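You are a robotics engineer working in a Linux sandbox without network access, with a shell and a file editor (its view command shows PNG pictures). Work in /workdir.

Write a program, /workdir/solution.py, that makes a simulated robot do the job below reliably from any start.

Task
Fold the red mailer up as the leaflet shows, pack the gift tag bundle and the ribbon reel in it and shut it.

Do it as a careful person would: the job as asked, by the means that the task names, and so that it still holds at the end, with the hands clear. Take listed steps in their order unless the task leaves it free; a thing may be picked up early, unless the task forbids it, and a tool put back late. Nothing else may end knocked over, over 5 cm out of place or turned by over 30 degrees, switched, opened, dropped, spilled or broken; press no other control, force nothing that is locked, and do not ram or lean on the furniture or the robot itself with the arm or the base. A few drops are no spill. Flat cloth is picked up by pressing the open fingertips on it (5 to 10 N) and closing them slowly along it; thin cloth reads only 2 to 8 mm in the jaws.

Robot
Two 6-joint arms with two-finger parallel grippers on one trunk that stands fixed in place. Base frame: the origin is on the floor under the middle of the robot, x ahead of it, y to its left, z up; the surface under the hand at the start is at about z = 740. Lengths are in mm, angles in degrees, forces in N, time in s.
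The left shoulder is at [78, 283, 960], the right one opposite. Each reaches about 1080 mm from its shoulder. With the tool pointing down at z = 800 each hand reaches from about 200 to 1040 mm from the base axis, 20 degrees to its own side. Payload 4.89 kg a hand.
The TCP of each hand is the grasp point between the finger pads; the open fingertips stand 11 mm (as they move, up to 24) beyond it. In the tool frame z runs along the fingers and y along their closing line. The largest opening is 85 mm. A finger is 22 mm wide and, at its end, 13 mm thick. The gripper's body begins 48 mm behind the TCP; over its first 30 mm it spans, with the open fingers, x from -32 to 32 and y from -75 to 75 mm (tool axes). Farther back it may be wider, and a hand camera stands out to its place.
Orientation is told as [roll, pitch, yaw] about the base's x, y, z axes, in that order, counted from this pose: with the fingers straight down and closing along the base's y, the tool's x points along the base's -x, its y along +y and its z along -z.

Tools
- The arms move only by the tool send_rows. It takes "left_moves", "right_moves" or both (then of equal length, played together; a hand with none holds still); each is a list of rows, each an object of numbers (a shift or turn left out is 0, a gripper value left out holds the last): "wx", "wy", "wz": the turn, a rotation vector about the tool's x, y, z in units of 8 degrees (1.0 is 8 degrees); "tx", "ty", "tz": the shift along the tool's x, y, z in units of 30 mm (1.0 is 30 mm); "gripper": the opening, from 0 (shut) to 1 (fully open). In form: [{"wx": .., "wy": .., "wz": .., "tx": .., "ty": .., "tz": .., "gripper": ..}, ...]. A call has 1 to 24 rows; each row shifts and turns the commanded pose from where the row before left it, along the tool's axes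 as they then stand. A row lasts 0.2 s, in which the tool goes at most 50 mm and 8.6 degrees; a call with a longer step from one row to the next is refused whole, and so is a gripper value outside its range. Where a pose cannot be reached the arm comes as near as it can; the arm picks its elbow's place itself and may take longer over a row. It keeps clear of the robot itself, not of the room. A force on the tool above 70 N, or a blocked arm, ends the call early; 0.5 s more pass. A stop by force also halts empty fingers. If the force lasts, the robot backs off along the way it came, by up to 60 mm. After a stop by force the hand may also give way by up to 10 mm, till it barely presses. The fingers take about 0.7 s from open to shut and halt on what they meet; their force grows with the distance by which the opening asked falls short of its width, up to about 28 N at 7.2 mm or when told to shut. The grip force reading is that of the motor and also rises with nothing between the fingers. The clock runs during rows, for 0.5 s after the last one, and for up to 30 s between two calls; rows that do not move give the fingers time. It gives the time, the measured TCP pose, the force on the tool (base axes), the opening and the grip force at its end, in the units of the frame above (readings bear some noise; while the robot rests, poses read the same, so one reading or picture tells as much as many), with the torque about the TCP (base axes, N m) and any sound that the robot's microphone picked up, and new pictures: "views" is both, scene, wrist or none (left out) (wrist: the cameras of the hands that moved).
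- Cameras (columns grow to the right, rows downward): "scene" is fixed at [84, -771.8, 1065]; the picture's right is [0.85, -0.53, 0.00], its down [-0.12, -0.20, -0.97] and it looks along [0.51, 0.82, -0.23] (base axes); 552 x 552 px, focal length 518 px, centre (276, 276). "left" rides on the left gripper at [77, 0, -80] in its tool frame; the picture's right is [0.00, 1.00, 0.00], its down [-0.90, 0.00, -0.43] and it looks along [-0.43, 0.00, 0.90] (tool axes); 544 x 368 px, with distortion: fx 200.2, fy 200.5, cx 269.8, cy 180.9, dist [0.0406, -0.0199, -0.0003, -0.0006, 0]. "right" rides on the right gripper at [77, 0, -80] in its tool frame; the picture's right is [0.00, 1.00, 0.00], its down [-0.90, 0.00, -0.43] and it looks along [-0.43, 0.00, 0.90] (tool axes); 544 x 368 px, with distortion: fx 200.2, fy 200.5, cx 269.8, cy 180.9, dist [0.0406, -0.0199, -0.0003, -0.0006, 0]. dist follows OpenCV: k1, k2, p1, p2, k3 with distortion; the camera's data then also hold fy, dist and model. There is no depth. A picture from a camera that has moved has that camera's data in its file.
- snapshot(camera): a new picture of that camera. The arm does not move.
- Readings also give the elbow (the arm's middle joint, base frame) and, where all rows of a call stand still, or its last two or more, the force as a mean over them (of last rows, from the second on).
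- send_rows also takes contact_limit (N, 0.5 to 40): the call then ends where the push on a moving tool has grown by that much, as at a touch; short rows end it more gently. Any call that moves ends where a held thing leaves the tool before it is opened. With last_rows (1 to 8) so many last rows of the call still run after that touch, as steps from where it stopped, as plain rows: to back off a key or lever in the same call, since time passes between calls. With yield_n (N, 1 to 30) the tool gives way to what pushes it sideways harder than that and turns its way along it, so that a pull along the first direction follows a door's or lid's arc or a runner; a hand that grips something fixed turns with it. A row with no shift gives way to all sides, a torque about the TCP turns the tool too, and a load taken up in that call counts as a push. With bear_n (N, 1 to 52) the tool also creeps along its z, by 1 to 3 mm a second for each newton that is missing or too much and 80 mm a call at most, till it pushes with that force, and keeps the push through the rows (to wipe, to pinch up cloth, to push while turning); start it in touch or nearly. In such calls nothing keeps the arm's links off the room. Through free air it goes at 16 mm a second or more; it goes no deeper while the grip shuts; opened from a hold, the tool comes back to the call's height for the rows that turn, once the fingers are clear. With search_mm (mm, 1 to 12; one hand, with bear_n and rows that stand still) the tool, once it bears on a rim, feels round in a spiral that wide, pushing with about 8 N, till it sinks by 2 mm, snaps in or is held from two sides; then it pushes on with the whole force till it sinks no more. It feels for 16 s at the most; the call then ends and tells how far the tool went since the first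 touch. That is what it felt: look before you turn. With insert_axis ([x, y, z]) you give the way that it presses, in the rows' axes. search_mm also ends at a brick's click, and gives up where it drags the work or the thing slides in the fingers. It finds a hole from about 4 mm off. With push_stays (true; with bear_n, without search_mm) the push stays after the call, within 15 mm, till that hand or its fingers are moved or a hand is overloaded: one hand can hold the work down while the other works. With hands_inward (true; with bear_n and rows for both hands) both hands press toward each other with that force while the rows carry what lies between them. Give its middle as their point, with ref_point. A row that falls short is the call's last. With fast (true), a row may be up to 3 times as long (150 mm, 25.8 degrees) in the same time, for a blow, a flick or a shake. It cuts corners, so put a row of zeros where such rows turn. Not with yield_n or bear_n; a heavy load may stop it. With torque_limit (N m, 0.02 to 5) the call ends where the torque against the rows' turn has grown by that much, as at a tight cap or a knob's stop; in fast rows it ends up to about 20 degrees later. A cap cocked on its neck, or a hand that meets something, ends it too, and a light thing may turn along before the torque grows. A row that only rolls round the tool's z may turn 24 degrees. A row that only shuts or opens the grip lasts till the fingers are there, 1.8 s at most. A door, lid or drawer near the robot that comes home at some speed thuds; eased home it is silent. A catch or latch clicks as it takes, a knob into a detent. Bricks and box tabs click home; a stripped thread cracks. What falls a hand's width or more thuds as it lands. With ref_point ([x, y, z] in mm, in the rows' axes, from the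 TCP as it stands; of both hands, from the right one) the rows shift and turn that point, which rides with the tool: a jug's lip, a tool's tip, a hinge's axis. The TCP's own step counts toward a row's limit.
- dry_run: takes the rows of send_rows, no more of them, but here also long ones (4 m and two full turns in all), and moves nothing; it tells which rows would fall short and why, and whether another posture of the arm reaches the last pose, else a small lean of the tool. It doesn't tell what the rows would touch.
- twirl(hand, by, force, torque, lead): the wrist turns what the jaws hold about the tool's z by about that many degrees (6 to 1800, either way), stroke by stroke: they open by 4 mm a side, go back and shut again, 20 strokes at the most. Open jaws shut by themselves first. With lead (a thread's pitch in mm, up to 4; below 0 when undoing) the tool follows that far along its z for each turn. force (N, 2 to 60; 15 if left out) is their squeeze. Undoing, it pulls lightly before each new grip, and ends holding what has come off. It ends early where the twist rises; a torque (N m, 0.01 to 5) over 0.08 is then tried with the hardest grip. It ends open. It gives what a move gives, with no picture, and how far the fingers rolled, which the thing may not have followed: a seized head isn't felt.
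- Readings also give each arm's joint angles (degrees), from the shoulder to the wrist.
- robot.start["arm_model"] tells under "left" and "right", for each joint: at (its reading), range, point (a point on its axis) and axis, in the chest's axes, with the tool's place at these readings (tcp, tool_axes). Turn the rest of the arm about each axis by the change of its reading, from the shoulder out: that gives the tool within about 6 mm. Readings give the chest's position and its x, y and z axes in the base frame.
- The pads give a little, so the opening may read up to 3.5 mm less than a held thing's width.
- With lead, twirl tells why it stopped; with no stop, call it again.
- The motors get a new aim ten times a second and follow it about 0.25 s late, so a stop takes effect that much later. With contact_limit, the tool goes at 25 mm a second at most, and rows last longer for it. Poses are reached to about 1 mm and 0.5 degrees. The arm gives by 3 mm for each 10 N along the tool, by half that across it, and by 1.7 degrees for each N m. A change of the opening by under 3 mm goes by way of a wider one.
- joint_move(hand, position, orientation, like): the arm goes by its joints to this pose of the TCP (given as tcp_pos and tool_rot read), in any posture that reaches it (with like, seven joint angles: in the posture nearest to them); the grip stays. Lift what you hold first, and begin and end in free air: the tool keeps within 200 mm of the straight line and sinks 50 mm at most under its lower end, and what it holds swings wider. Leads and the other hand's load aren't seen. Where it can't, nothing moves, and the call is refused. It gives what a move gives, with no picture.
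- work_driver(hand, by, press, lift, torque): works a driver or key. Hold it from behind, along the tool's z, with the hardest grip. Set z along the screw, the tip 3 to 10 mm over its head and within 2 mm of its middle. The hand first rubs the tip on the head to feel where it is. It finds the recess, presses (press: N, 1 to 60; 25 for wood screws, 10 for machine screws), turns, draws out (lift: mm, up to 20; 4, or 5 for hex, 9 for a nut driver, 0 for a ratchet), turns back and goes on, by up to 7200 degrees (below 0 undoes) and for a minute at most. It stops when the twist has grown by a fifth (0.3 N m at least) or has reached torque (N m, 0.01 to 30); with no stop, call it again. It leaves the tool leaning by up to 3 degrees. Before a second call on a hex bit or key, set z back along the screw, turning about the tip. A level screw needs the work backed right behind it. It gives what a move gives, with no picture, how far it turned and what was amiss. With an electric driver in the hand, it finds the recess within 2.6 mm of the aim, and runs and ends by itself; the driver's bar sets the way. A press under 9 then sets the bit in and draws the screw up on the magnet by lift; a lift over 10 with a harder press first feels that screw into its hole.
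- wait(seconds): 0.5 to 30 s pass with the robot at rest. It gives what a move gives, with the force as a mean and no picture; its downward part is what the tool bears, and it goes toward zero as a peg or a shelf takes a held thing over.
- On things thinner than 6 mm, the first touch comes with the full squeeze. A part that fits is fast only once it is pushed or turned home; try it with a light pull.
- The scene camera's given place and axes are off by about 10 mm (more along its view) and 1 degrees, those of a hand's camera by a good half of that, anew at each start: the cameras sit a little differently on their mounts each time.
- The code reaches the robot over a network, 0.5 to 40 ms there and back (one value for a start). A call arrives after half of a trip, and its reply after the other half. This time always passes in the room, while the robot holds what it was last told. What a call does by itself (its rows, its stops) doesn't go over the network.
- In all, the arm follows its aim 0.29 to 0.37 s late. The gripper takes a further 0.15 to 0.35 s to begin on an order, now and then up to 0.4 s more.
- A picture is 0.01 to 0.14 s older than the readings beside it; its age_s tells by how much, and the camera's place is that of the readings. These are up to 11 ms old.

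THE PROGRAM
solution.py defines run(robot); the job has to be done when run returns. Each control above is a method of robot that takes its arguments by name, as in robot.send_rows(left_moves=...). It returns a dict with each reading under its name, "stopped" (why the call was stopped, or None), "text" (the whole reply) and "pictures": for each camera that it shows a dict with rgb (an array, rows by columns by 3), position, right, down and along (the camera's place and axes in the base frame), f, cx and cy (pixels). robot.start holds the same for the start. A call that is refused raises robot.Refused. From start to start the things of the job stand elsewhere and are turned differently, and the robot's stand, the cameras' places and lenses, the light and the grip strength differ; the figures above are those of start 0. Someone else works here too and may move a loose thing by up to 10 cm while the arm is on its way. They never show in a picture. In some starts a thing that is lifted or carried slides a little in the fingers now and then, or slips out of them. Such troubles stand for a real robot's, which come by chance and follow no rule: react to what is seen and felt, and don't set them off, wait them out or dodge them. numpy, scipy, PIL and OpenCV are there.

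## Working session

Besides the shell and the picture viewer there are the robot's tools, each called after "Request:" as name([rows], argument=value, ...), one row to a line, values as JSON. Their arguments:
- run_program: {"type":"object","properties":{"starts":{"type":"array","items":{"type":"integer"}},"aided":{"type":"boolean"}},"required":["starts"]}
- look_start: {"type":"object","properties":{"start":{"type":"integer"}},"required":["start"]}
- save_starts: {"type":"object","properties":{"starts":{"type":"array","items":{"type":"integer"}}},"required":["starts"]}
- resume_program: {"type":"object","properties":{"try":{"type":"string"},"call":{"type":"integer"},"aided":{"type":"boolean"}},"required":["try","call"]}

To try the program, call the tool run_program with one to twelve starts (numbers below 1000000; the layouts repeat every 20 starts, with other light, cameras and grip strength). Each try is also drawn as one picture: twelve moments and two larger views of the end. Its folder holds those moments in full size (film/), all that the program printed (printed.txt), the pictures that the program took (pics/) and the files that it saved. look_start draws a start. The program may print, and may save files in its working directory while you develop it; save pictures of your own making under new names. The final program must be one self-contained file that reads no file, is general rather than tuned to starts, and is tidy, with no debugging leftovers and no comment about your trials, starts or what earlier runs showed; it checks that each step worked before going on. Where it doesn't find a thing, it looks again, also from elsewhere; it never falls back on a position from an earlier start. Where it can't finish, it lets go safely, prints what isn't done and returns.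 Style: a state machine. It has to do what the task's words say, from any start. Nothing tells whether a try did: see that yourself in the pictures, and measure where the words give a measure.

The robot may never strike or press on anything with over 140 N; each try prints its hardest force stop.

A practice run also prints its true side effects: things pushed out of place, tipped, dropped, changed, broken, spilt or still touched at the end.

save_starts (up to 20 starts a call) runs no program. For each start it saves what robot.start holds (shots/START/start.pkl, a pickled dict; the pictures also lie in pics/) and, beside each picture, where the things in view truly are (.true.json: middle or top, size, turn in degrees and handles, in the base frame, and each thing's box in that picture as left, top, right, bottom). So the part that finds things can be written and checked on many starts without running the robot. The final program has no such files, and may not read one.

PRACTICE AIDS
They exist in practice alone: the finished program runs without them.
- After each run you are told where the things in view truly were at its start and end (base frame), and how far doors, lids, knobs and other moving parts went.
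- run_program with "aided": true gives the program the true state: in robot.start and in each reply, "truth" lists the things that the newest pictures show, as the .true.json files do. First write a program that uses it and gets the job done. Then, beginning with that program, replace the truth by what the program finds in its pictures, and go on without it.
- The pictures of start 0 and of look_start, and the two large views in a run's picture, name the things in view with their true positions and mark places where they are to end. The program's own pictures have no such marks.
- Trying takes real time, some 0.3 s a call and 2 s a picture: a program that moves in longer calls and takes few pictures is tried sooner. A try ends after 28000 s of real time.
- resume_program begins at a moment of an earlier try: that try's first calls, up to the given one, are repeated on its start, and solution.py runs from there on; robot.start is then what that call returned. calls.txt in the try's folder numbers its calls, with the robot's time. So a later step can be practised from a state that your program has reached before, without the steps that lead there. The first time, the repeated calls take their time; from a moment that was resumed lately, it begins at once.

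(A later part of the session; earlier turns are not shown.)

Request:
run_program(starts=[64,68,80,85,87,91,92,95], aided=true)

```text
start 64: the program ran to its end; ended at 787 s after 331 calls; force stops 0; side effects: none; picture: runs/061_start64/film.png
truly, at the start (base frame, mm): red mailer middle [585.0, 80.0, 741.0], turned -175.0 degrees; gift tag bundle middle [512.0, 331.0, 748.0], turned 113.0 degrees; red mailer inside top [585.0, 76.0, 742.0], turned -175.0 degrees; ribbon reel middle [665.0, -334.0, 749.0], turned -73.0 degrees; red mailer tuck flap middle [606.0, -152.0, 741.0], turned to -0.0 degrees (shut 90.0, open 0.0); red mailer lid middle [599.0, -77.0, 741.0], turned to -0.0 degrees (shut 90.0, open 0.0); red mailer right lid wing middle [506.0, -86.0, 741.0], turned to 0.0 degrees (shut 90.0, open 0.0); red mailer left lid wing middle [692.0, -70.0, 741.0], turned to 0.0 degrees (shut 90.0, open 0.0); red mailer left front ear middle [678.0, 167.0, 741.0], turned to -0.0 degrees (shut 90.0, open 0.0); red mailer back wall middle [592.0, 1.0, 741.0], turned to -0.0 degrees (shut 90.0, open 0.0); red mailer front wall middle [578.0, 159.0, 741.0], turned to 0.0 degrees (shut 90.0, open 0.0); red mailer right back ear middle [491.0, -6.0, 741.0], turned to 0.0 degrees (shut 90.0, open 0.0); red mailer left wall top middle [724.0, 93.0, 741.0], turned to -0.0 degrees (shut 90.0, open 0.0); red mailer left outer wall middle [694.0, 90.0, 741.0], turned to -0.0 degrees (shut 90.0, open 0.0); red mailer left back ear middle [692.0, 12.0, 741.0], turned to 0.0 degrees (shut 90.0, open 0.0); red mailer left inner wall middle [754.0, 96.0, 741.0], turned to -0.0 degrees (shut 90.0, open 0.0)
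truly, at the end (base frame, mm): red mailer right wall top middle [530.0, -77.0, 798.0], turned to 86.0 degrees (shut 90.0, open 0.0); red mailer left wall top middle [524.0, 80.0, 798.0], turned to 86.6 degrees (shut 90.0, open 0.0); red mailer right lid wing middle [529.0, -70.0, 776.0], turned to 93.3 degrees (shut 90.0, open 0.0); red mailer right outer wall middle [530.0, -79.0, 770.0], turned to 89.5 degrees (shut 90.0, open 0.0); red mailer right inner wall middle [530.0, -74.0, 771.0], turned to 93.3 degrees (shut 90.0, open 0.0); red mailer lid middle [527.0, 2.0, 797.0], turned to 90.1 degrees (shut 90.0, open 0.0); red mailer left lid wing middle [524.0, 72.0, 776.0], turned to 95.4 degrees (shut 90.0, open 0.0); red mailer left outer wall middle [524.0, 82.0, 770.0], turned to 89.5 degrees (shut 90.0, open 0.0); red mailer left inner wall middle [525.0, 77.0, 771.0], turned to 92.6 degrees (shut 90.0, open 0.0); red mailer back wall middle [578.0, 3.0, 770.0], turned to 91.3 degrees (shut 90.0, open 0.0); red mailer left front ear middle [494.0, 79.0, 769.0], turned to 89.8 degrees (shut 90.0, open 0.0); red mailer tuck flap middle [478.0, 0.0, 770.0], turned to 89.3 degrees (shut 90.0, open 0.0); red mailer front wall middle [474.0, 0.0, 769.0], turned to 86.0 degrees (shut 90.0, open 0.0); mailer leaflet middle [963.0, 84.0, 873.0], turned -86.0 degrees
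truly, parts that move: red mailer tuck flap turns from 90 (shut) to 0 (open) degrees: -0 at the start, -0 to 100.2 on the way, 89.3 at the end; red mailer lid turns from 90 (shut) to 0 (open) degrees: -0 at the start, -30.5 to 90.2 on the way, 90.1 at the end; red mailer right lid wing turns from 90 (shut) to 0 (open) degrees: 0 at the start, 0 to 161.6 on the way, 93.3 at the end; red mailer left lid wing turns from 90 (shut) to 0 (open) degrees: 0 at the start, 0 to 162.1 on the way, 95.4 at the end; red mailer left front ear turns from 90 (shut) to 0 (open) degrees: -0 at the start, -16.6 to 160.1 on the way, 89.8 at the end; red mailer back wall turns from 90 (shut) to 0 (open) degrees: -0 at the start, -0.1 to 104.4 on the way, 91.3 at the end; red mailer front wall turns from 90 (shut) to 0 (open) degrees: 0 at the start, 0 to 146.4 on the way, 86 at the end; red mailer right back ear turns from 90 (shut) to 0 (open) degrees: 0 at the start, -11 to 150.5 on the way, 89.5 at the end
The mailer is packed and shut.

start 68: the program ran to its end; ended at 868 s after 369 calls; force stops 0; side effects: none; picture: runs/061_start68/film.png
truly, at the start (base frame, mm): red mailer middle [459.0, -51.0, 741.0], turned -72.0 degrees; gift tag bundle middle [399.0, 186.0, 748.0], turned -179.0 degrees; red mailer inside top [463.0, -49.0, 742.0], turned -72.0 degrees; ribbon reel middle [448.0, -265.0, 749.0], turned 156.0 degrees; red mailer left lid wing middle [582.0, 87.0, 741.0], turned to 0.0 degrees (shut 90.0, open 0.0); red mailer left back ear middle [503.0, 69.0, 741.0], turned to 0.0 degrees (shut 90.0, open 0.0); red mailer left inner wall middle [408.0, 112.0, 741.0], turned to -0.0 degrees (shut 90.0, open 0.0); red mailer left wall top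 middle [417.0, 83.0, 741.0], turned to -0.0 degrees (shut 90.0, open 0.0); red mailer left outer wall middle [426.0, 54.0, 741.0], turned to -0.0 degrees (shut 90.0, open 0.0); red mailer lid middle [610.0, -2.0, 741.0], turned to -0.0 degrees (shut 90.0, open 0.0); red mailer tuck flap middle [681.0, 20.0, 741.0], turned to -0.0 degrees (shut 90.0, open 0.0); red mailer back wall middle [535.0, -26.0, 741.0], turned to -0.0 degrees (shut 90.0, open 0.0); red mailer right inner wall middle [511.0, -213.0, 741.0], turned to -0.0 degrees (shut 90.0, open 0.0); red mailer right wall top middle [502.0, -184.0, 741.0], turned to -0.0 degrees (shut 90.0, open 0.0); red mailer left front ear middle [355.0, 22.0, 741.0], turned to -0.0 degrees (shut 90.0, open 0.0); red mailer right outer wall middle [493.0, -155.0, 741.0], turned to -0.0 degrees (shut 90.0, open 0.0)
truly, at the end (base frame, mm): red mailer right wall top middle [429.0, -79.0, 798.0], turned to 86.1 degrees (shut 90.0, open 0.0); red mailer left wall top middle [442.0, 78.0, 798.0], turned to 90.9 degrees (shut 90.0, open 0.0); red mailer right lid wing middle [429.0, -72.0, 775.0], turned to 93.5 degrees (shut 90.0, open 0.0); red mailer right outer wall middle [429.0, -82.0, 770.0], turned to 89.5 degrees (shut 90.0, open 0.0); red mailer right inner wall middle [429.0, -77.0, 771.0], turned to 93.2 degrees (shut 90.0, open 0.0); red mailer right front ear middle [397.0, -77.0, 770.0], turned to 89.4 degrees (shut 90.0, open 0.0); red mailer lid middle [435.0, -1.0, 796.0], turned to 91.0 degrees (shut 90.0, open 0.0); red mailer left lid wing middle [441.0, 69.0, 775.0], turned to 95.8 degrees (shut 90.0, open 0.0); red mailer left outer wall middle [442.0, 80.0, 770.0], turned to 89.5 degrees (shut 90.0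, open 0.0); red mailer left inner wall middle [441.0, 75.0, 770.0], turned to 88.4 degrees (shut 90.0, open 0.0); red mailer left front ear middle [410.0, 80.0, 770.0], turned to 89.8 degrees (shut 90.0, open 0.0); red mailer back wall middle [485.0, -5.0, 770.0], turned to 91.3 degrees (shut 90.0, open 0.0); red mailer tuck flap middle [386.0, 3.0, 768.0], turned to 88.4 degrees (shut 90.0, open 0.0); red mailer front wall middle [382.0, 4.0, 769.0], turned to 84.5 degrees (shut 90.0, open 0.0); mailer leaflet middle [863.0, -21.0, 873.0], turned -85.0 degrees
truly, parts that move: red mailer left lid wing turns from 90 (shut) to 0 (open) degrees: 0 at the start, 0 to 162.9 on the way, 95.8 at the end; red mailer left back ear turns from 90 (shut) to 0 (open) degrees: 0 at the start, -9.6 to 150.9 on the way, 89.5 at the end; red mailer left inner wall turns from 90 (shut) to 0 (open) degrees: -0 at the start, -0 to 104.6 on the way, 88.4 at the end; red mailer left wall top turns from 90 (shut) to 0 (open) degrees: -0 at the start, -1.1 to 156.4 on the way, 90.9 at the end; red mailer left outer wall turns from 90 (shut) to 0 (open) degrees: -0 at the start, -6 to 90.5 on the way, 89.5 at the end; red mailer lid turns from 90 (shut) to 0 (open) degrees: -0 at the start, -29.2 to 91 on the way, 91 at the end; red mailer tuck flap turns from 90 (shut) to 0 (open) degrees: -0 at the start, -0 to 100.1 on the way, 88.4 at the end; red mailer back wall turns from 90 (shut) to 0 (open) degrees: -0 at the start, -0.1 to 102.2 on the way, 91.3 at the end
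The mailer is packed and shut.

start 80: the program ran to its end; ended at 947 s after 387 calls; force stops 0; side effects: none; picture: runs/061_start80/film.png
truly, at the start (base frame, mm): red mailer middle [680.0, 227.0, 742.0], turned -99.0 degrees; gift tag bundle middle [520.0, 401.0, 748.0], turned 109.0 degrees; red mailer inside top [684.0, 227.0, 743.0], turned -99.0 degrees; ribbon reel middle [642.0, -355.0, 749.0], turned 62.0 degrees; red mailer left front ear middle [618.0, 338.0, 742.0], turned to -0.0 degrees (shut 90.0, open 0.0); red mailer right inner wall middle [654.0, 59.0, 742.0], turned to -0.0 degrees (shut 90.0, open 0.0); red mailer right wall top middle [659.0, 89.0, 742.0], turned to -0.0 degrees (shut 90.0, open 0.0); red mailer front wall middle [602.0, 239.0, 741.0], turned to 0.0 degrees (shut 90.0, open 0.0); red mailer right outer wall middle [663.0, 119.0, 742.0], turned to -0.0 degrees (shut 90.0, open 0.0); red mailer left wall top middle [701.0, 366.0, 742.0], turned to -0.0 degrees (shut 90.0, open 0.0); red mailer left outer wall middle [697.0, 335.0, 742.0], turned to -0.0 degrees (shut 90.0, open 0.0); red mailer left inner wall middle [706.0, 396.0, 742.0], turned to -0.0 degrees (shut 90.0, open 0.0); red mailer right back ear middle [742.0, 116.0, 742.0], turned to -0.0 degrees (shut 90.0, open 0.0); red mailer right front ear middle [588.0, 140.0, 741.0], turned to 0.1 degrees (shut 90.0, open 0.0); red mailer right lid wing middle [823.0, 111.0, 743.0], turned to -0.0 degrees (shut 90.0, open 0.0); red mailer left back ear middle [772.0, 315.0, 743.0], turned to 0.0 degrees (shut 90.0, open 0.0)
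truly, at the end (base frame, mm): red mailer right wall top middle [565.0, -80.0, 798.0], turned to 86.5 degrees (shut 90.0, open 0.0); red mailer left wall top middle [573.0, 78.0, 798.0], turned to 86.6 degrees (shut 90.0, open 0.0); red mailer right lid wing middle [565.0, -72.0, 775.0], turned to 94.1 degrees (shut 90.0, open 0.0); red mailer right outer wall middle [564.0, -82.0, 770.0], turned to 89.5 degrees (shut 90.0, open 0.0); red mailer right inner wall middle [565.0, -77.0, 771.0], turned to 92.8 degrees (shut 90.0, open 0.0); red mailer lid middle [569.0, -1.0, 796.0], turned to 91.0 degrees (shut 90.0, open 0.0); red mailer left lid wing middle [572.0, 70.0, 775.0], turned to 94.4 degrees (shut 90.0, open 0.0); red mailer left outer wall middle [573.0, 80.0, 770.0], turned to 89.5 degrees (shut 90.0, open 0.0); red mailer left inner wall middle [573.0, 75.0, 771.0], turned to 92.7 degrees (shut 90.0, open 0.0); red mailer left front ear middle [543.0, 79.0, 769.0], turned to 89.7 degrees (shut 90.0, open 0.0); red mailer back wall middle [619.0, -4.0, 770.0], turned to 91.3 degrees (shut 90.0, open 0.0); red mailer tuck flap middle [520.0, 2.0, 768.0], turned to 88.5 degrees (shut 90.0, open 0.0); red mailer front wall middle [516.0, 2.0, 769.0], turned to 85.9 degrees (shut 90.0, open 0.0); mailer leaflet middle [988.0, 42.0, 873.0], turned -99.0 degrees
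truly, parts that move: red mailer left front ear turns from 90 (shut) to 0 (open) degrees: -0 at the start, -12.1 to 156.9 on the way, 89.7 at the end; red mailer right inner wall turns from 90 (shut) to 0 (open) degrees: -0 at the start, -0 to 156 on the way, 92.8 at the end; red mailer right wall top turns from 90 (shut) to 0 (open) degrees: -0 at the start, -0.1 to 88.7 on the way, 86.5 at the end; red mailer front wall turns from 90 (shut) to 0 (open) degrees: 0 at the start, -0.1 to 145.9 on the way, 85.9 at the end; red mailer right outer wall turns from 90 (shut) to 0 (open) degrees: -0 at the start, -0.3 to 90.5 on the way, 89.5 at the end; red mailer left wall top turns from 90 (shut) to 0 (open) degrees: -0 at the start, -1.1 to 88.3 on the way, 86.6 at the end; red mailer left outer wall turns from 90 (shut) to 0 (open) degrees: -0 at the start, -1.3 to 90.5 on the way, 89.5 at the end; red mailer left inner wall turns from 90 (shut) to 0 (open) degrees: -0 at the start, -0 to 156 on the way, 92.7 at the end
The mailer is packed and shut.

start 85: the program ran to its end; ended at 837 s after 358 calls; force stops 0; side effects: none; picture: runs/061_start85/film.png
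truly, at the start (base frame, mm): red mailer middle [515.0, -97.0, 741.0], turned -88.0 degrees; gift tag bundle middle [454.0, 215.0, 748.0], turned -24.0 degrees; red mailer inside top [519.0, -96.0, 742.0], turned -88.0 degrees; ribbon reel middle [391.0, -355.0, 749.0], turned 78.0 degrees; red mailer left inner wall middle [508.0, 74.0, 741.0], turned to 0.3 degrees (shut 90.0, open 0.0); red mailer left wall top middle [509.0, 44.0, 741.0], turned to 0.2 degrees (shut 90.0, open 0.0); red mailer left outer wall middle [510.0, 13.0, 742.0], turned to -0.7 degrees (shut 90.0, open 0.0); red mailer left back ear middle [588.0, 7.0, 742.0], turned to -0.0 degrees (shut 90.0, open 0.0); red mailer left lid wing middle [670.0, 4.0, 742.0], turned to -0.0 degrees (shut 90.0, open 0.0); red mailer left front ear middle [433.0, 1.0, 742.0], turned to -0.0 degrees (shut 90.0, open 0.0); red mailer right inner wall middle [522.0, -267.0, 741.0], turned to 0.0 degrees (shut 90.0, open 0.0); red mailer right back ear middle [597.0, -194.0, 741.0], turned to 0.4 degrees (shut 90.0, open 0.0); red mailer right wall top middle [521.0, -237.0, 741.0], turned to 0.0 degrees (shut 90.0, open 0.0); red mailer right lid wing middle [678.0, -184.0, 741.0], turned to -0.0 degrees (shut 90.0, open 0.0); red mailer back wall middle [594.0, -93.0, 741.0], turned to -0.0 degrees (shut 90.0, open 0.0); red mailer right outer wall middle [519.0, -206.0, 741.0], turned to 0.3 degrees (shut 90.0, open 0.0)
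truly, at the end (base frame, mm): red mailer right wall top middle [438.0, -71.0, 798.0], turned to 85.3 degrees (shut 90.0, open 0.0); red mailer left wall top middle [426.0, 86.0, 798.0], turned to 86.2 degrees (shut 90.0, open 0.0); red mailer right lid wing middle [437.0, -63.0, 775.0], turned to 93.5 degrees (shut 90.0, open 0.0); red mailer right outer wall middle [438.0, -73.0, 770.0], turned to 89.5 degrees (shut 90.0, open 0.0); red mailer right inner wall middle [437.0, -68.0, 771.0], turned to 94.0 degrees (shut 90.0, open 0.0); red mailer lid middle [432.0, 8.0, 796.0], turned to 90.9 degrees (shut 90.0, open 0.0); red mailer left lid wing middle [426.0, 78.0, 775.0], turned to 94.3 degrees (shut 90.0, open 0.0); red mailer left outer wall middle [426.0, 89.0, 770.0], turned to 89.5 degrees (shut 90.0, open 0.0); red mailer left inner wall middle [426.0, 83.0, 771.0], turned to 93.1 degrees (shut 90.0, open 0.0); red mailer back wall middle [482.0, 12.0, 770.0], turned to 91.3 degrees (shut 90.0, open 0.0); red mailer tuck flap middle [382.0, 4.0, 769.0], turned to 88.6 degrees (shut 90.0, open 0.0); red mailer front wall middle [379.0, 4.0, 769.0], turned to 86.2 degrees (shut 90.0, open 0.0); red mailer left front ear middle [395.0, 84.0, 769.0], turned to 89.5 degrees (shut 90.0, open 0.0); mailer leaflet middle [860.0, -104.0, 873.0], turned -77.0 degrees
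truly, parts that move: red mailer left inner wall turns from 90 (shut) to 0 (open) degrees: 0.3 at the start, 0.2 to 155.9 on the way, 93.1 at the end; red mailer left wall top turns from 90 (shut) to 0 (open) degrees: 0.2 at the start, -1.1 to 87.9 on the way, 86.2 at the end; red mailer left outer wall turns from 90 (shut) to 0 (open) degrees: -0.7 at the start, -0.7 to 90.5 on the way, 89.5 at the end; red mailer left back ear turns from 90 (shut) to 0 (open) degrees: -0 at the start, -11 to 149.8 on the way, 89.5 at the end; red mailer left lid wing turns from 90 (shut) to 0 (open) degrees: -0 at the start, -0 to 160.2 on the way, 94.3 at the end; red mailer left front ear turns from 90 (shut) to 0 (open) degrees: -0 at the start, -13.2 to 160 on the way, 89.5 at the end; red mailer right inner wall turns from 90 (shut) to 0 (open) degrees: 0 at the start, 0 to 156 on the way, 94 at the end; red mailer right back ear turns from 90 (shut) to 0 (open) degrees: 0.4 at the start, -11 to 147.8 on the way, 89.5 at the end
The mailer is packed and shut.

start 87: the program ran to its end; ended at 835 s after 345 calls; force stops 0; side effects: none; picture: runs/061_start87/film.png
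truly, at the start (base frame, mm): red mailer middle [718.0, 35.0, 741.0], turned -174.0 degrees; gift tag bundle middle [708.0, 229.0, 748.0], turned -11.0 degrees; red mailer inside top [718.0, 31.0, 742.0], turned -174.0 degrees; ribbon reel middle [673.0, -324.0, 749.0], turned -169.0 degrees; red mailer tuck flap middle [744.0, -197.0, 741.0], turned to -0.0 degrees (shut 90.0, open 0.0); red mailer right lid wing middle [643.0, -133.0, 741.0], turned to 0.0 degrees (shut 90.0, open 0.0); red mailer front wall middle [709.0, 114.0, 741.0], turned to 0.0 degrees (shut 90.0, open 0.0); red mailer lid middle [735.0, -122.0, 741.0], turned to -0.0 degrees (shut 90.0, open 0.0); red mailer right front ear middle [609.0, 101.0, 741.0], turned to -0.0 degrees (shut 90.0, open 0.0); red mailer left front ear middle [809.0, 124.0, 741.0], turned to -0.0 degrees (shut 90.0, open 0.0); red mailer right back ear middle [627.0, -54.0, 741.0], turned to 0.0 degrees (shut 90.0, open 0.0); red mailer left lid wing middle [829.0, -113.0, 741.0], turned to 0.0 degrees (shut 90.0, open 0.0); red mailer back wall middle [727.0, -44.0, 741.0], turned to -0.0 degrees (shut 90.0, open 0.0); red mailer right outer wall middle [609.0, 23.0, 741.0], turned to -0.0 degrees (shut 90.0, open 0.0); red mailer left outer wall middle [827.0, 47.0, 741.0], turned to -0.0 degrees (shut 90.0, open 0.0); red mailer right wall top middle [578.0, 19.0, 741.0], turned to -0.0 degrees (shut 90.0, open 0.0)
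truly, at the end (base frame, mm): red mailer right wall top middle [603.0, -76.0, 798.0], turned to 85.9 degrees (shut 90.0, open 0.0); red mailer left wall top middle [606.0, 81.0, 798.0], turned to 86.1 degrees (shut 90.0, open 0.0); red mailer right lid wing middle [603.0, -68.0, 775.0], turned to 94.7 degrees (shut 90.0, open 0.0); red mailer right outer wall middle [603.0, -78.0, 770.0], turned to 89.5 degrees (shut 90.0, open 0.0); red mailer right inner wall middle [603.0, -73.0, 771.0], turned to 93.3 degrees (shut 90.0, open 0.0); red mailer right front ear middle [572.0, -76.0, 769.0], turned to 89.4 degrees (shut 90.0, open 0.0); red mailer lid middle [604.0, 3.0, 796.0], turned to 91.0 degrees (shut 90.0, open 0.0); red mailer left lid wing middle [605.0, 73.0, 775.0], turned to 95.4 degrees (shut 90.0, open 0.0); red mailer left outer wall middle [606.0, 84.0, 770.0], turned to 89.5 degrees (shut 90.0, open 0.0); red mailer left inner wall middle [606.0, 78.0, 771.0], turned to 93.1 degrees (shut 90.0, open 0.0); red mailer left front ear middle [575.0, 82.0, 769.0], turned to 89.8 degrees (shut 90.0, open 0.0); red mailer back wall middle [655.0, 2.0, 770.0], turned to 91.3 degrees (shut 90.0, open 0.0); red mailer tuck flap middle [555.0, 3.0, 768.0], turned to 88.5 degrees (shut 90.0, open 0.0); red mailer front wall middle [551.0, 3.0, 769.0], turned to 85.8 degrees (shut 90.0, open 0.0)
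truly, parts that move: red mailer tuck flap turns from 90 (shut) to 0 (open) degrees: -0 at the start, -0 to 100 on the way, 88.5 at the end; red mailer right lid wing turns from 90 (shut) to 0 (open) degrees: 0 at the start, 0 to 161 on the way, 94.7 at the end; red mailer front wall turns from 90 (shut) to 0 (open) degrees: 0 at the start, 0 to 147 on the way, 85.8 at the end; red mailer lid turns from 90 (shut) to 0 (open) degrees: -0 at the start, -30.8 to 91 on the way, 91 at the end; red mailer right front ear turns from 90 (shut) to 0 (open) degrees: -0 at the start, -17.5 to 159 on the way, 89.4 at the end; red mailer left front ear turns from 90 (shut) to 0 (open) degrees: -0 at the start, -17.5 to 155.6 on the way, 89.8 at the end; red mailer right back ear turns from 90 (shut) to 0 (open) degrees: 0 at the start, -13.2 to 150.4 on the way, 89.5 at the end; red mailer left lid wing turns from 90 (shut) to 0 (open) degrees: 0 at the start, 0 to 162 on the way, 95.4 at the end
The mailer is packed and shut.

start 91: the program ran to its end; ended at 826 s after 341 calls; force stops 0; side effects: none; picture: runs/061_start91/film.png
truly, at the start (base frame, mm): red mailer middle [485.0, -163.0, 741.0], turned -96.0 degrees; gift tag bundle middle [565.0, 97.0, 748.0], turned -63.0 degrees; red mailer inside top [489.0, -164.0, 742.0], turned -96.0 degrees; ribbon reel middle [396.0, -442.0, 749.0], turned 45.0 degrees; snow card middle [558.0, -740.0, 796.0], turned -90.0 degrees; mountain card middle [606.0, -740.0, 796.0], turned -90.0 degrees; village card middle [510.0, -740.0, 796.0], turned -90.0 degrees; backing card middle [654.0, -740.0, 796.0], turned -90.0 degrees; card holder middle [582.0, -740.0, 754.0], turned -90.0 degrees;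 red mailer left inner wall middle [502.0, 6.0, 741.0], turned to -0.0 degrees (shut 90.0, open 0.0); red mailer left lid wing middle [652.0, -86.0, 741.0], turned to 0.0 degrees (shut 90.0, open 0.0); red mailer left back ear middle [572.0, -71.0, 741.0], turned to 0.0 degrees (shut 90.0, open 0.0); red mailer left wall top middle [499.0, -24.0, 741.0], turned to -0.0 degrees (shut 90.0, open 0.0); red mailer left outer wall middle [496.0, -54.0, 741.0], turned to -0.0 degrees (shut 90.0, open 0.0); mailer leaflet middle [878.0, -104.0, 873.0], turned -91.0 degrees; frame lid middle [395.0, -740.0, 753.0], turned -90.0 degrees
truly, at the end (base frame, mm): red mailer right wall top middle [409.0, -82.0, 798.0], turned to 86.9 degrees (shut 90.0, open 0.0); red mailer left wall top middle [421.0, 75.0, 798.0], turned to 87.0 degrees (shut 90.0, open 0.0); red mailer right lid wing middle [409.0, -74.0, 775.0], turned to 93.8 degrees (shut 90.0, open 0.0); red mailer right outer wall middle [409.0, -84.0, 770.0], turned to 89.5 degrees (shut 90.0, open 0.0); red mailer right inner wall middle [409.0, -79.0, 770.0], turned to 92.3 degrees (shut 90.0, open 0.0); red mailer right front ear middle [378.0, -79.0, 770.0], turned to 89.4 degrees (shut 90.0, open 0.0); red mailer lid middle [415.0, -3.0, 796.0], turned to 91.0 degrees (shut 90.0, open 0.0); red mailer left lid wing middle [420.0, 68.0, 775.0], turned to 92.9 degrees (shut 90.0, open 0.0); red mailer left outer wall middle [421.0, 78.0, 770.0], turned to 89.5 degrees (shut 90.0, open 0.0); red mailer left inner wall middle [421.0, 73.0, 770.0], turned to 92.2 degrees (shut 90.0, open 0.0); red mailer left front ear middle [390.0, 78.0, 770.0], turned to 89.6 degrees (shut 90.0, open 0.0); red mailer back wall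 middle [465.0, -7.0, 770.0], turned to 91.3 degrees (shut 90.0, open 0.0); red mailer tuck flap middle [366.0, 1.0, 768.0], turned to 88.5 degrees (shut 90.0, open 0.0); red mailer front wall middle [362.0, 1.0, 769.0], turned to 85.4 degrees (shut 90.0, open 0.0)
truly, parts that move: red mailer left inner wall turns from 90 (shut) to 0 (open) degrees: -0 at the start, -0 to 156 on the way, 92.2 at the end; red mailer left lid wing turns from 90 (shut) to 0 (open) degrees: 0 at the start, 0 to 158.1 on the way, 92.9 at the end; red mailer left back ear turns from 90 (shut) to 0 (open) degrees: 0 at the start, -17.9 to 149.6 on the way, 89.5 at the end; red mailer left wall top turns from 90 (shut) to 0 (open) degrees: -0 at the start, -1 to 88.9 on the way, 87 at the end; red mailer left outer wall turns from 90 (shut) to 0 (open) degrees: -0 at the start, -0.2 to 90.5 on the way, 89.5 at the end; red mailer back wall turns from 90 (shut) to 0 (open) degrees: -0 at the start, -0.1 to 108.2 on the way, 91.3 at the end; red mailer right outer wall turns from 90 (shut) to 0 (open) degrees: -0 at the start, -0.3 to 90.5 on the way, 89.5 at the end; red mailer front wall turns from 90 (shut) to 0 (open) degrees: 0 at the start, 0 to 145.3 on the way, 85.4 at the end
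The mailer is packed and shut.

start 92: the program ran to its end; ended at 823 s after 339 calls; force stops 0; side effects: none; picture: runs/061_start92/film.png
truly, at the start (base frame, mm): red mailer middle [420.0, 60.0, 741.0], turned -35.0 degrees; gift tag bundle middle [369.0, 268.0, 748.0], turned 59.0 degrees; red mailer inside top [423.0, 63.0, 742.0], turned -35.0 degrees; ribbon reel middle [432.0, -340.0, 749.0], turned -25.0 degrees; red mailer tuck flap middle [553.0, 252.0, 741.0], turned to -0.0 degrees (shut 90.0, open 0.0); red mailer right front ear middle [459.0, -61.0, 741.0], turned to -0.0 degrees (shut 90.0, open 0.0); red mailer right inner wall middle [561.0, -37.0, 741.0], turned to -0.0 degrees (shut 90.0, open 0.0); red mailer lid middle [510.0, 190.0, 741.0], turned to -0.0 degrees (shut 90.0, open 0.0); red mailer right wall top middle [536.0, -20.0, 741.0], turned to -0.0 degrees (shut 90.0, open 0.0); red mailer right lid wing middle [588.0, 137.0, 741.0], turned to 0.0 degrees (shut 90.0, open 0.0); red mailer right outer wall middle [511.0, -2.0, 741.0], turned to -0.0 degrees (shut 90.0, open 0.0); red mailer left lid wing middle [434.0, 244.0, 741.0], turned to 0.0 degrees (shut 90.0, open 0.0); red mailer front wall middle [375.0, -5.0, 741.0], turned to 0.0 degrees (shut 90.0, open 0.0); red mailer back wall middle [466.0, 125.0, 741.0], turned to -0.0 degrees (shut 90.0, open 0.0); red mailer right back ear middle [547.0, 67.0, 741.0], turned to 0.0 degrees (shut 90.0, open 0.0); red mailer left back ear middle [382.0, 181.0, 741.0], turned to 0.0 degrees (shut 90.0, open 0.0)
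truly, at the end (base frame, mm): red mailer right wall top middle [423.0, -74.0, 798.0], turned to 85.9 degrees (shut 90.0, open 0.0); red mailer left wall top middle [429.0, 83.0, 798.0], turned to 86.2 degrees (shut 90.0, open 0.0); red mailer right lid wing middle [422.0, -67.0, 776.0], turned to 93.7 degrees (shut 90.0, open 0.0); red mailer right outer wall middle [423.0, -76.0, 770.0], turned to 89.5 degrees (shut 90.0, open 0.0); red mailer right inner wall middle [423.0, -71.0, 771.0], turned to 93.3 degrees (shut 90.0, open 0.0); red mailer lid middle [426.0, 5.0, 797.0], turned to 90.0 degrees (shut 90.0, open 0.0); red mailer left lid wing middle [428.0, 75.0, 776.0], turned to 95.5 degrees (shut 90.0, open 0.0); red mailer left outer wall middle [429.0, 85.0, 770.0], turned to 89.5 degrees (shut 90.0, open 0.0); red mailer left inner wall middle [429.0, 80.0, 771.0], turned to 93.1 degrees (shut 90.0, open 0.0); red mailer left front ear middle [398.0, 84.0, 769.0], turned to 89.4 degrees (shut 90.0, open 0.0); red mailer back wall middle [476.0, 3.0, 770.0], turned to 91.3 degrees (shut 90.0, open 0.0); red mailer tuck flap middle [376.0, 6.0, 770.0], turned to 89.5 degrees (shut 90.0, open 0.0); red mailer front wall middle [373.0, 7.0, 769.0], turned to 86.0 degrees (shut 90.0, open 0.0); mailer leaflet middle [856.0, -48.0, 873.0], turned -90.0 degrees
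truly, parts that move: red mailer tuck flap turns from 90 (shut) to 0 (open) degrees: -0 at the start, -0 to 102.1 on the way, 89.5 at the end; red mailer right front ear turns from 90 (shut) to 0 (open) degrees: -0 at the start, -14.5 to 160.8 on the way, 89.4 at the end; red mailer right inner wall turns from 90 (shut) to 0 (open) degrees: -0 at the start, -0 to 155.9 on the way, 93.3 at the end; red mailer lid turns from 90 (shut) to 0 (open) degrees: -0 at the start, -32.6 to 90 on the way, 90 at the end; red mailer right wall top turns from 90 (shut) to 0 (open) degrees: -0 at the start, -0 to 88.2 on the way, 85.9 at the end; red mailer right lid wing turns from 90 (shut) to 0 (open) degrees: 0 at the start, 0 to 159.2 on the way, 93.7 at the end; red mailer right outer wall turns from 90 (shut) to 0 (open) degrees: -0 at the start, -0 to 90.4 on the way, 89.5 at the end; red mailer left lid wing turns from 90 (shut) to 0 (open) degrees: 0 at the start, 0 to 162.1 on the way, 95.5 at the end
The mailer is packed and shut.

start 95: the program ran to its end; ended at 864 s after 376 calls; force stops 0; side effects: none; picture: runs/061_start95/film.png
truly, at the start (base frame, mm): red mailer middle [592.0, 114.0, 741.0], turned -73.0 degrees; gift tag bundle middle [399.0, 152.0, 748.0], turned 99.0 degrees; red mailer inside top [595.0, 115.0, 742.0], turned -73.0 degrees; ribbon reel middle [552.0, -259.0, 749.0], turned -157.0 degrees; red mailer right inner wall middle [641.0, -49.0, 741.0], turned to 0.0 degrees (shut 90.0, open 0.0); red mailer right front ear middle [546.0, -4.0, 741.0], turned to -0.0 degrees (shut 90.0, open 0.0); red mailer right wall top middle [632.0, -20.0, 741.0], turned to 0.0 degrees (shut 90.0, open 0.0); red mailer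 left wall top middle [551.0, 249.0, 741.0], turned to 0.0 degrees (shut 90.0, open 0.0); red mailer left inner wall middle [543.0, 277.0, 741.0], turned to 0.0 degrees (shut 90.0, open 0.0); red mailer left front ear middle [488.0, 188.0, 741.0], turned to 0.0 degrees (shut 90.0, open 0.0); red mailer left outer wall middle [560.0, 219.0, 741.0], turned to -0.0 degrees (shut 90.0, open 0.0); red mailer right outer wall middle [623.0, 9.0, 741.0], turned to 0.0 degrees (shut 90.0, open 0.0); red mailer left back ear middle [637.0, 233.0, 741.0], turned to 0.0 degrees (shut 90.0, open 0.0); red mailer front wall middle [516.0, 91.0, 741.0], turned to -0.0 degrees (shut 90.0, open 0.0); mailer leaflet middle [862.0, -136.0, 873.0], turned -102.0 degrees; red mailer right back ear middle [695.0, 40.0, 741.0], turned to 0.0 degrees (shut 90.0, open 0.0)
truly, at the end (base frame, mm): red mailer right wall top middle [451.0, -74.0, 798.0], turned to 86.4 degrees (shut 90.0, open 0.0); red mailer left wall top middle [452.0, 83.0, 798.0], turned to 86.0 degrees (shut 90.0, open 0.0); red mailer right lid wing middle [450.0, -67.0, 775.0], turned to 94.1 degrees (shut 90.0, open 0.0); red mailer right outer wall middle [451.0, -77.0, 770.0], turned to 89.5 degrees (shut 90.0, open 0.0); red mailer right inner wall middle [451.0, -71.0, 771.0], turned to 92.8 degrees (shut 90.0, open 0.0); red mailer lid middle [451.0, 4.0, 796.0], turned to 91.0 degrees (shut 90.0, open 0.0); red mailer left lid wing middle [451.0, 76.0, 775.0], turned to 93.6 degrees (shut 90.0, open 0.0); red mailer left outer wall middle [452.0, 85.0, 770.0], turned to 89.5 degrees (shut 90.0, open 0.0); red mailer left inner wall middle [452.0, 80.0, 771.0], turned to 93.2 degrees (shut 90.0, open 0.0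); red mailer left front ear middle [421.0, 83.0, 769.0], turned to 89.7 degrees (shut 90.0, open 0.0); red mailer back wall middle [501.0, 4.0, 770.0], turned to 91.3 degrees (shut 90.0, open 0.0); red mailer tuck flap middle [402.0, 5.0, 769.0], turned to 88.5 degrees (shut 90.0, open 0.0); red mailer front wall middle [398.0, 5.0, 769.0], turned to 86.0 degrees (shut 90.0, open 0.0); mailer leaflet middle [863.0, -136.0, 873.0], turned -102.0 degrees
truly, parts that move: red mailer right inner wall turns from 90 (shut) to 0 (open) degrees: 0 at the start, 0 to 155.9 on the way, 92.8 at the end; red mailer right front ear turns from 90 (shut) to 0 (open) degrees: -0 at the start, -12.6 to 158.1 on the way, 89.4 at the end; red mailer right wall top turns from 90 (shut) to 0 (open) degrees: 0 at the start, -0.1 to 89.2 on the way, 86.4 at the end; red mailer left wall top turns from 90 (shut) to 0 (open) degrees: 0 at the start, -1 to 87.8 on the way, 86 at the end; red mailer left inner wall turns from 90 (shut) to 0 (open) degrees: 0 at the start, 0 to 155.9 on the way, 93.2 at the end; red mailer left front ear turns from 90 (shut) to 0 (open) degrees: 0 at the start, -12.6 to 158.7 on the way, 89.7 at the end; red mailer left outer wall turns from 90 (shut) to 0 (open) degrees: -0 at the start, -0.6 to 90.5 on the way, 89.5 at the end; red mailer right outer wall turns from 90 (shut) to 0 (open) degrees: 0 at the start, 0 to 90.5 on the way, 89.5 at the end
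The mailer is packed and shut.
```

```bash
cd /workdir && cp -r src my/src_061 && ls && wc -l src/* && ./S2 061 | head -60
```

```text
L
S
S2
b.py
my
pics
runs
shots
solution.py
src
start0
  127 src/a_geom.py
  381 src/b_vision.py
  162 src/c_rig.py
  852 src/d_job.py
 1522 total
--- runs/061_start64 #331 787s repeats: 
!! The mailer is packed and shut.
TRUE flap=89 lid=90 RW=93 LW=95 LFE=90 back=91 front=86 RBE=90 LT=87 LO=90 LBE=90 LI=93 RFE=89 RO=90 RT=86 RI=93
--- runs/061_start68 #369 868s repeats: 
!! The mailer is packed and shut.
TRUE LW=96 LBE=90 LI=88 LT=91 LO=90 lid=91 flap=88 back=91 RI=93 RT=86 LFE=90 RO=90 front=84 RFE=89 RBE=90 RW=94
--- runs/061_start80 #387 947s repeats: 
!! The mailer is packed and shut.
TRUE LFE=90 RI=93 RT=86 front=86 RO=90 LT=87 LO=90 LI=93 RBE=90 RFE=89 RW=94 LBE=90 back=91 LW=94 lid=91 flap=88
--- runs/061_start85 #358 838s repeats: 
!! The mailer is packed and shut.
TRUE LI=93 LT=86 LO=90 LBE=90 LW=94 LFE=90 RI=94 RBE=90 RT=85 RW=94 back=92 RO=90 front=86 RFE=89 lid=91 flap=89
--- runs/061_start87 #345 835s repeats: 
!! The mailer is packed and shut.
TRUE flap=88 RW=95 front=86 lid=91 RFE=89 LFE=90 RBE=90 LW=95 back=91 RO=90 LO=90 RT=86 RI=93 LT=86 LBE=90 LI=93
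--- runs/061_start91 #341 826s repeats: 
!! The mailer is packed and shut.
TRUE LI=92 LW=93 LBE=90 LT=87 LO=90 back=91 RO=90 front=85 RBE=90 RT=87 RFE=89 RI=92 lid=91 LFE=90 RW=94 flap=88
--- runs/061_start92 #339 823s repeats: 
!! The mailer is packed and shut.
TRUE flap=90 RFE=89 RI=93 lid=90 RT=86 RW=94 RO=90 LW=96 front=86 back=91 RBE=90 LBE=90 LO=90 LT=86 LI=93 LFE=89
--- runs/061_start95 #376 864s repeats: 
!! The mailer is packed and shut.
TRUE RI=93 RFE=89 RT=86 LT=86 LI=93 LFE=90 LO=90 RO=90 LBE=90 front=86 RBE=90 back=91 LW=94 lid=91 flap=88 RW=94
```

```bash
cd /workdir && cat b.py && cat src/a_geom.py src/c_rig.py
```

```text
#!/usr/bin/env python3
"""b.py final | b.py [stop=S] [from=RUN_startN:CALL] [extra=file]"""
import sys,glob,pickle,base64
src=''.join(open(f).read() for f in sorted(glob.glob('/workdir/src/[a-z]_*.py')))
a=dict((x.split('=',1)+[True])[:2] for x in sys.argv[1:])
if 'final' not in a:
    saved=''
    if 'from' in a:
        r,n=a['from'].split(':'); d=glob.glob(f'/workdir/runs/{r}*')[0]
        S=[s for s in pickle.load(open(d+'/states.pkl','rb')) if s[1]==int(n)][0]
        saved=base64.b64encode(S[2]).decode(); print('resume',d.split('/')[-1],S[:2])
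    if 'extra' in a: src+='\n'+open(a['extra']).read()
    src+=f"\nSTOP={a.get('stop')!r}\nSAVED={saved!r}\n"+open('/workdir/my/dev.py').read()
compile(src,'s','exec'); open('/workdir/solution.py','w').write(src)
import re
from collections import Counter, namedtuple
from functools import partial

import cv2
import numpy as np
from scipy.ndimage import map_coordinates
from scipy.spatial.transform import Rotation

HANDS = ("left", "right")
SIDE = {"left": -1, "right": 1}
OTHER = {"left": "right", "right": "left"}
TABLE_Z = 740.0
FACING = -90  # the mailer's yaw with its front wall toward the robot


class Trouble(Exception):
    """A step did not work."""


def vec(*values):
    return np.array(values, float)


def sin(degrees):
    return np.sin(np.radians(degrees))


def cos(degrees):
    return np.cos(np.radians(degrees))


def wrap(degrees):
    return (degrees + 180) % 360 - 180


def turn(axis, degrees):
    axis = np.eye(3)["xyz".index(axis)] if isinstance(axis, str) else vec(*axis)
    return cv2.Rodrigues(axis / np.linalg.norm(axis) * np.radians(degrees))[0]


# ------------------------------------------------------------------------------------------------ the mailer
# Mailer frame: origin on the table under the middle of the base, X to the right, Y toward the lid, Z up.
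CARD = 1.6
WALL_Y, LID_Y, FLAP_Y = 50.9, 108.3, 207.8
SIDE_X, TOP_X, INNER_X, EDGE_X = 80.9, 137.9, 142.7, 198.3
EAR_X, WING_X, WING_EDGE_X = 78.5, 72.5, 121.4


def panel_table():
    """name -> (parent, point on the crease, crease axis, outline in the flat blank)"""
    def symmetric(half):
        return half + [(-x, y) for x, y in reversed(half) if x]

    ear = [(EAR_X, 52.7), (120.8, 52.7), (125.4, 57.7), (125.4, 90.6), (100.5, 105), (EAR_X, 106.6)]
    wing = [(WING_X, 110.5), (81, 112), (89, 115.3), (97, 121), (105, 129), (113.5, 140), (WING_EDGE_X, 152.4),
            (WING_EDGE_X, 185.8), (WING_X, 203.3)]
    front = [(0, -97.5), (7.4, -100.6), (10.5, -108.2), (EAR_X, -108.2), (EAR_X, -WALL_Y)]
    flap = [(68.3, FLAP_Y), (68.3, 237.3), (66.2, 247.3), (57.5, 256.5), (46.8, 259.2)]
    table = {
        "base": (None, None, None, symmetric([(SIDE_X, -WALL_Y), (SIDE_X, WALL_Y)])),
        "front": ("base", (0, -WALL_Y), (-1, 0), symmetric(front)),
        "back": ("base", (0, WALL_Y), (1, 0), symmetric([(EAR_X, WALL_Y), (EAR_X, LID_Y)])),
        "lid": ("back", (0, LID_Y), (1, 0), symmetric([(WING_X, LID_Y), (WING_X, FLAP_Y)])),
        "flap": ("lid", (0, FLAP_Y), (1, 0), symmetric(flap)),
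    }
    for hand, s in SIDE.items():
        for name, parent, outline in (
                ("front ear", "front", [(x, -y) for x, y in ear]),
                ("back ear", "back", ear),
                ("outer", "base", [(SIDE_X, -52.2), (TOP_X, -52.2), (TOP_X, 52.2), (SIDE_X, 52.2)]),
                ("top", f"{hand} outer", [(TOP_X, -48.8), (INNER_X, -48.8), (INNER_X, 48.8), (TOP_X, 48.8)]),
                ("inner", f"{hand} top", [(INNER_X, -48.7), (EDGE_X, -45.8), (EDGE_X, 45.8), (INNER_X, 48.7)]),
                ("wing", "lid", wing)):
            table[f"{hand} {name}"] = (parent, (s * outline[0][0], 0), (0, -s), [(s * x, y) for x, y in outline])
    return table


PANELS = panel_table()


class Mailer:
    """Where the mailer is (x, y, z, yaw) and how far each of its creases is folded, in degrees."""

    def __init__(self, x, y, z, yaw):
        self.state = {"x": x, "y": y, "z": z, "yaw": yaw, **{name: 0.0 for name in PANELS if name != "base"}}

    def __getitem__(self, key):
        return self.state[key]

    def but(self, changes):
        other = Mailer(0, 0, 0, 0)
        other.state = {**self.state, **changes}
        return other

    @property
    def origin(self):
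        return vec(self["x"], self["y"], self["z"])

    @property
    def axes(self):
        return turn("z", self["yaw"])

    def to_world(self, points):
        return np.asarray(points, float) @ self.axes.T + self.origin

    def to_local(self, points):
        return (np.asarray(points, float) - self.origin) @ self.axes

    def frames(self):
        """name -> (R, t), which take a point of the flat blank to where it now is in the base frame."""
        frames = {"base": (self.axes, self.origin)}
        for name, (parent, point, axis, _) in PANELS.items():
            if parent:
                R, t = frames[parent]
                fold, pivot = turn((*axis, 0), self[name]), vec(*point, CARD / 2)
                frames[name] = (R @ fold, t + R @ (pivot - fold @ pivot))
        return frames

    def outlines(self):
        return {name: np.array([(x, y, CARD / 2) for x, y in PANELS[name][3]]) @ R.T + t
                for name, (R, t) in self.frames().items()}


def bench(x, y):
    """A frame on the table with the axes of a mailer that faces the robot."""
    return Mailer(x, y, TABLE_Z, FACING)


# ------------------------------------------------------------------------------------------------ moving
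Pose = namedtuple("Pose", "position axes opening")
DOWN = np.diag([-1.0, 1, -1])
WIDEST = 85.0
GIVE = vec(0.15, 0.15, 0.3)  # mm for each newton, along the tool's axes
PAD_X, PAD_Y = 11.0, 6.5  # half the width of a pad, and its thickness


def tip_length(opening):
    """How far the fingertips stand beyond the TCP."""
    return float(np.interp(opening, [0, 20, 42.5, 60, 75, 85], [24.3, 24.3, 22.5, 19.3, 15, 11]))


def hand_pose(frame, point, camera=-90, lean=0, toward=0, opening=0, offset=(0, 0)):
    """The pose with the fingertips at `point` of `frame`.

    The hand's camera stands out along the heading `camera`; then the hand leans by `lean` to the heading `toward`.
    `offset` (tool x, y) picks a point of the tips' plane other than its middle."""
    axes = frame.axes @ turn((-sin(toward), cos(toward), 0), lean) @ turn("z", camera + 180) @ DOWN
    return Pose(frame.to_world(point) - axes @ vec(*offset, tip_length(opening)), axes, opening)


def clasp(mailer, panel, point, origin, camera, opening=0):
    """The pose with the fingers astride `panel` and, once shut, their tips at its `point`.

    They come from the heading `origin`, and the camera is to the left (1) or right (-1) of that heading.
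    Point and heading are those of the flat blank."""
    R, t = mailer.frames()[panel]
    x, z = camera * vec(-sin(origin), cos(origin), 0), -vec(cos(origin), sin(origin), 0)
    axes = R @ np.array([x, np.cross(z, x), z]).T
    return Pose(R @ vec(*point, CARD / 2) + t - axes[:, 2] * tip_length(0), axes, opening)


def backed(pose, distance, opening=None):
    return shifted(pose, -distance * pose.axes[:, 2], opening)


def shifted(pose, shift, opening=None):
    return Pose(pose.position + shift, pose.axes, pose.opening if opening is None else opening)


def raised(pose, height, opening=None):
    return shifted(pose, vec(0, 0, height), opening)


def tip_of(pose):
    return pose.position + pose.axes[:, 2] * tip_length(pose.opening)


class Arms:
    """Both arms. Turns paths of poses into the rows that the robot takes, and keeps track of what was ordered."""

    def __init__(self, robot):
        self.robot, self.reading = robot, robot.start
        self.aim, self.sounds = {}, ""
        self.pressing = {}  # hand -> the force with which it keeps pressing down
        self.laden = None  # the hand that carries an item
        for hand in HANDS:
            self.aim[hand] = self.pose(hand)._replace(opening=min(WIDEST, max(0.0, self.opening(hand))))

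    def opening(self, hand):
        return self.reading[f"{hand}_opening"]

    def force(self, hand):
        return vec(*self.reading.get(f"{hand}_mean force", self.reading[f"{hand}_force"]))

    def pose(self, hand):
        axes = Rotation.from_euler("xyz", self.reading[f"{hand}_tool_rot"], degrees=True).as_matrix() @ DOWN
        return Pose(vec(*self.reading[f"{hand}_tcp_pos"]), axes, self.opening(hand))

    def tip(self, hand):
        return tip_of(self.pose(hand))

    def sync(self, hand):
        """Takes the order that the hand follows from where it is and how far its load bends it."""
        position, axes, _ = self.pose(hand)
        force = self.force(hand)
        if np.linalg.norm(force) > 3:
            position = position - axes @ (GIVE * (force @ axes))
        self.aim[hand] = Pose(position, axes, self.aim[hand].opening)

    def plan(self, paths, step, spin):
        """The hands' poses row by row, beginning with their present ones."""
        paths = {hand: [path] if isinstance(path, Pose) else list(path) for hand, path in paths.items()}
        poses = {hand: [self.aim[hand]] for hand in paths}
        for i in range(max(map(len, paths.values()))):
            legs = {hand: (poses[hand][-1], path[min(i, len(path) - 1)]) for hand, path in paths.items()}
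            turns = {hand: Rotation.from_matrix(a.axes.T @ b.axes).as_rotvec() for hand, (a, b) in legs.items()}
            count = max(max(np.linalg.norm(b.position - a.position) / step,
                            np.degrees(np.linalg.norm(turns[hand])) / spin, 1) for hand, (a, b) in legs.items())
            for share in np.linspace(0, 1, int(np.ceil(count - 1e-6)) + 1)[1:]:
                for hand, (a, b) in legs.items():
                    poses[hand].append(Pose(a.position + share * (b.position - a.position),
                                            a.axes @ cv2.Rodrigues(share * turns[hand])[0], b.opening))
        return poses

    def move(self, paths, step=45, spin=8, hold=0, **options):
        """Leads each hand of `paths` (hand -> poses) through its poses; returns why it was stopped, if it was."""
        poses = {hand: path + path[-1:] * hold for hand, path in self.plan(paths, step, spin).items()}
        total = len(next(iter(poses.values()))) - 1
        for first in range(0, total, 24):
            parts = {hand: path[first:first + 25] for hand, path in poses.items()}
            rows = {f"{hand}_moves": list(map(self.row, part, part[1:])) for hand, part in parts.items()}
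            self.reading = self.robot.send_rows(**rows, **options)
            stopped = self.reading["stopped"] or "".join(re.findall(r".*out of reach.*", self.reading["text"]))
            self.sounds += " ".join(re.findall(r"heard: .*", self.reading["text"]))
            row = re.search(r"row (\d+)", stopped or "")
            done = min(first + (int(row[1]) if row else 24), total)
            for hand, path in poses.items():
                self.aim[hand] = path[done]
                if stopped or "bear_n" in options:
                    self.sync(hand)
            if stopped and "left the tool" in stopped and not self.laden:
                for hand in self.pressing.keys() - poses.keys():
                    self.press(hand, self.pressing[hand])
                return self.move({hand: path[done:] for hand, path in poses.items()}, step, spin, **options)
            if stopped:
                return stopped
        return None

    @staticmethod
    def row(a, b):
        shift = (b.position - a.position) @ a.axes / 30
        spin = Rotation.from_matrix(a.axes.T @ b.axes).as_rotvec(degrees=True) / 8
        row = {key: round(float(value), 6) for key, value in zip(("tx", "ty", "tz", "wx", "wy", "wz"), (*shift, *spin))}
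        if b.opening != a.opening:
            row["gripper"] = float(np.clip(b.opening / WIDEST, 0, 1))
        return row

    def go(self, paths, **options):
        """A move that nothing should stop."""
        stopped = self.move(paths, **options)
        if stopped:
            raise Trouble(f"the arm was stopped: {stopped}")

    def feel(self, hand, shift, limit=2.5, step=1.2):
        """Creeps by `shift` and tells whether the hand touched something on the way."""
        return bool(self.move({hand: shifted(self.aim[hand], shift)}, step=step, contact_limit=limit))

    def press(self, hand, force):
        """Presses straight down with `force` and keeps doing so."""
        axis = [float(a) for a in vec(0, 0, -1) @ self.aim[hand].axes]
        self.pressing[hand] = force
        self.go({hand: self.aim[hand]}, hold=5, bear_n=force, push_stays=True, insert_axis=axis)

    def ease_off(self, hand):
        """Ends the push of `press`."""
        if self.pressing.pop(hand, None):
            self.sync(hand)
            self.go({hand: raised(self.pose(hand), 12, self.aim[hand].opening)}, step=8, hold=2)
            self.sync(hand)

    def grip(self, hand, opening):
        self.go({hand: self.aim[hand]._replace(opening=opening)})

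    def wait(self, seconds):
        self.reading = self.robot.wait(seconds=seconds)

    def picture(self, hand):
        return self.robot.snapshot(camera=hand)["pictures"][hand]
```

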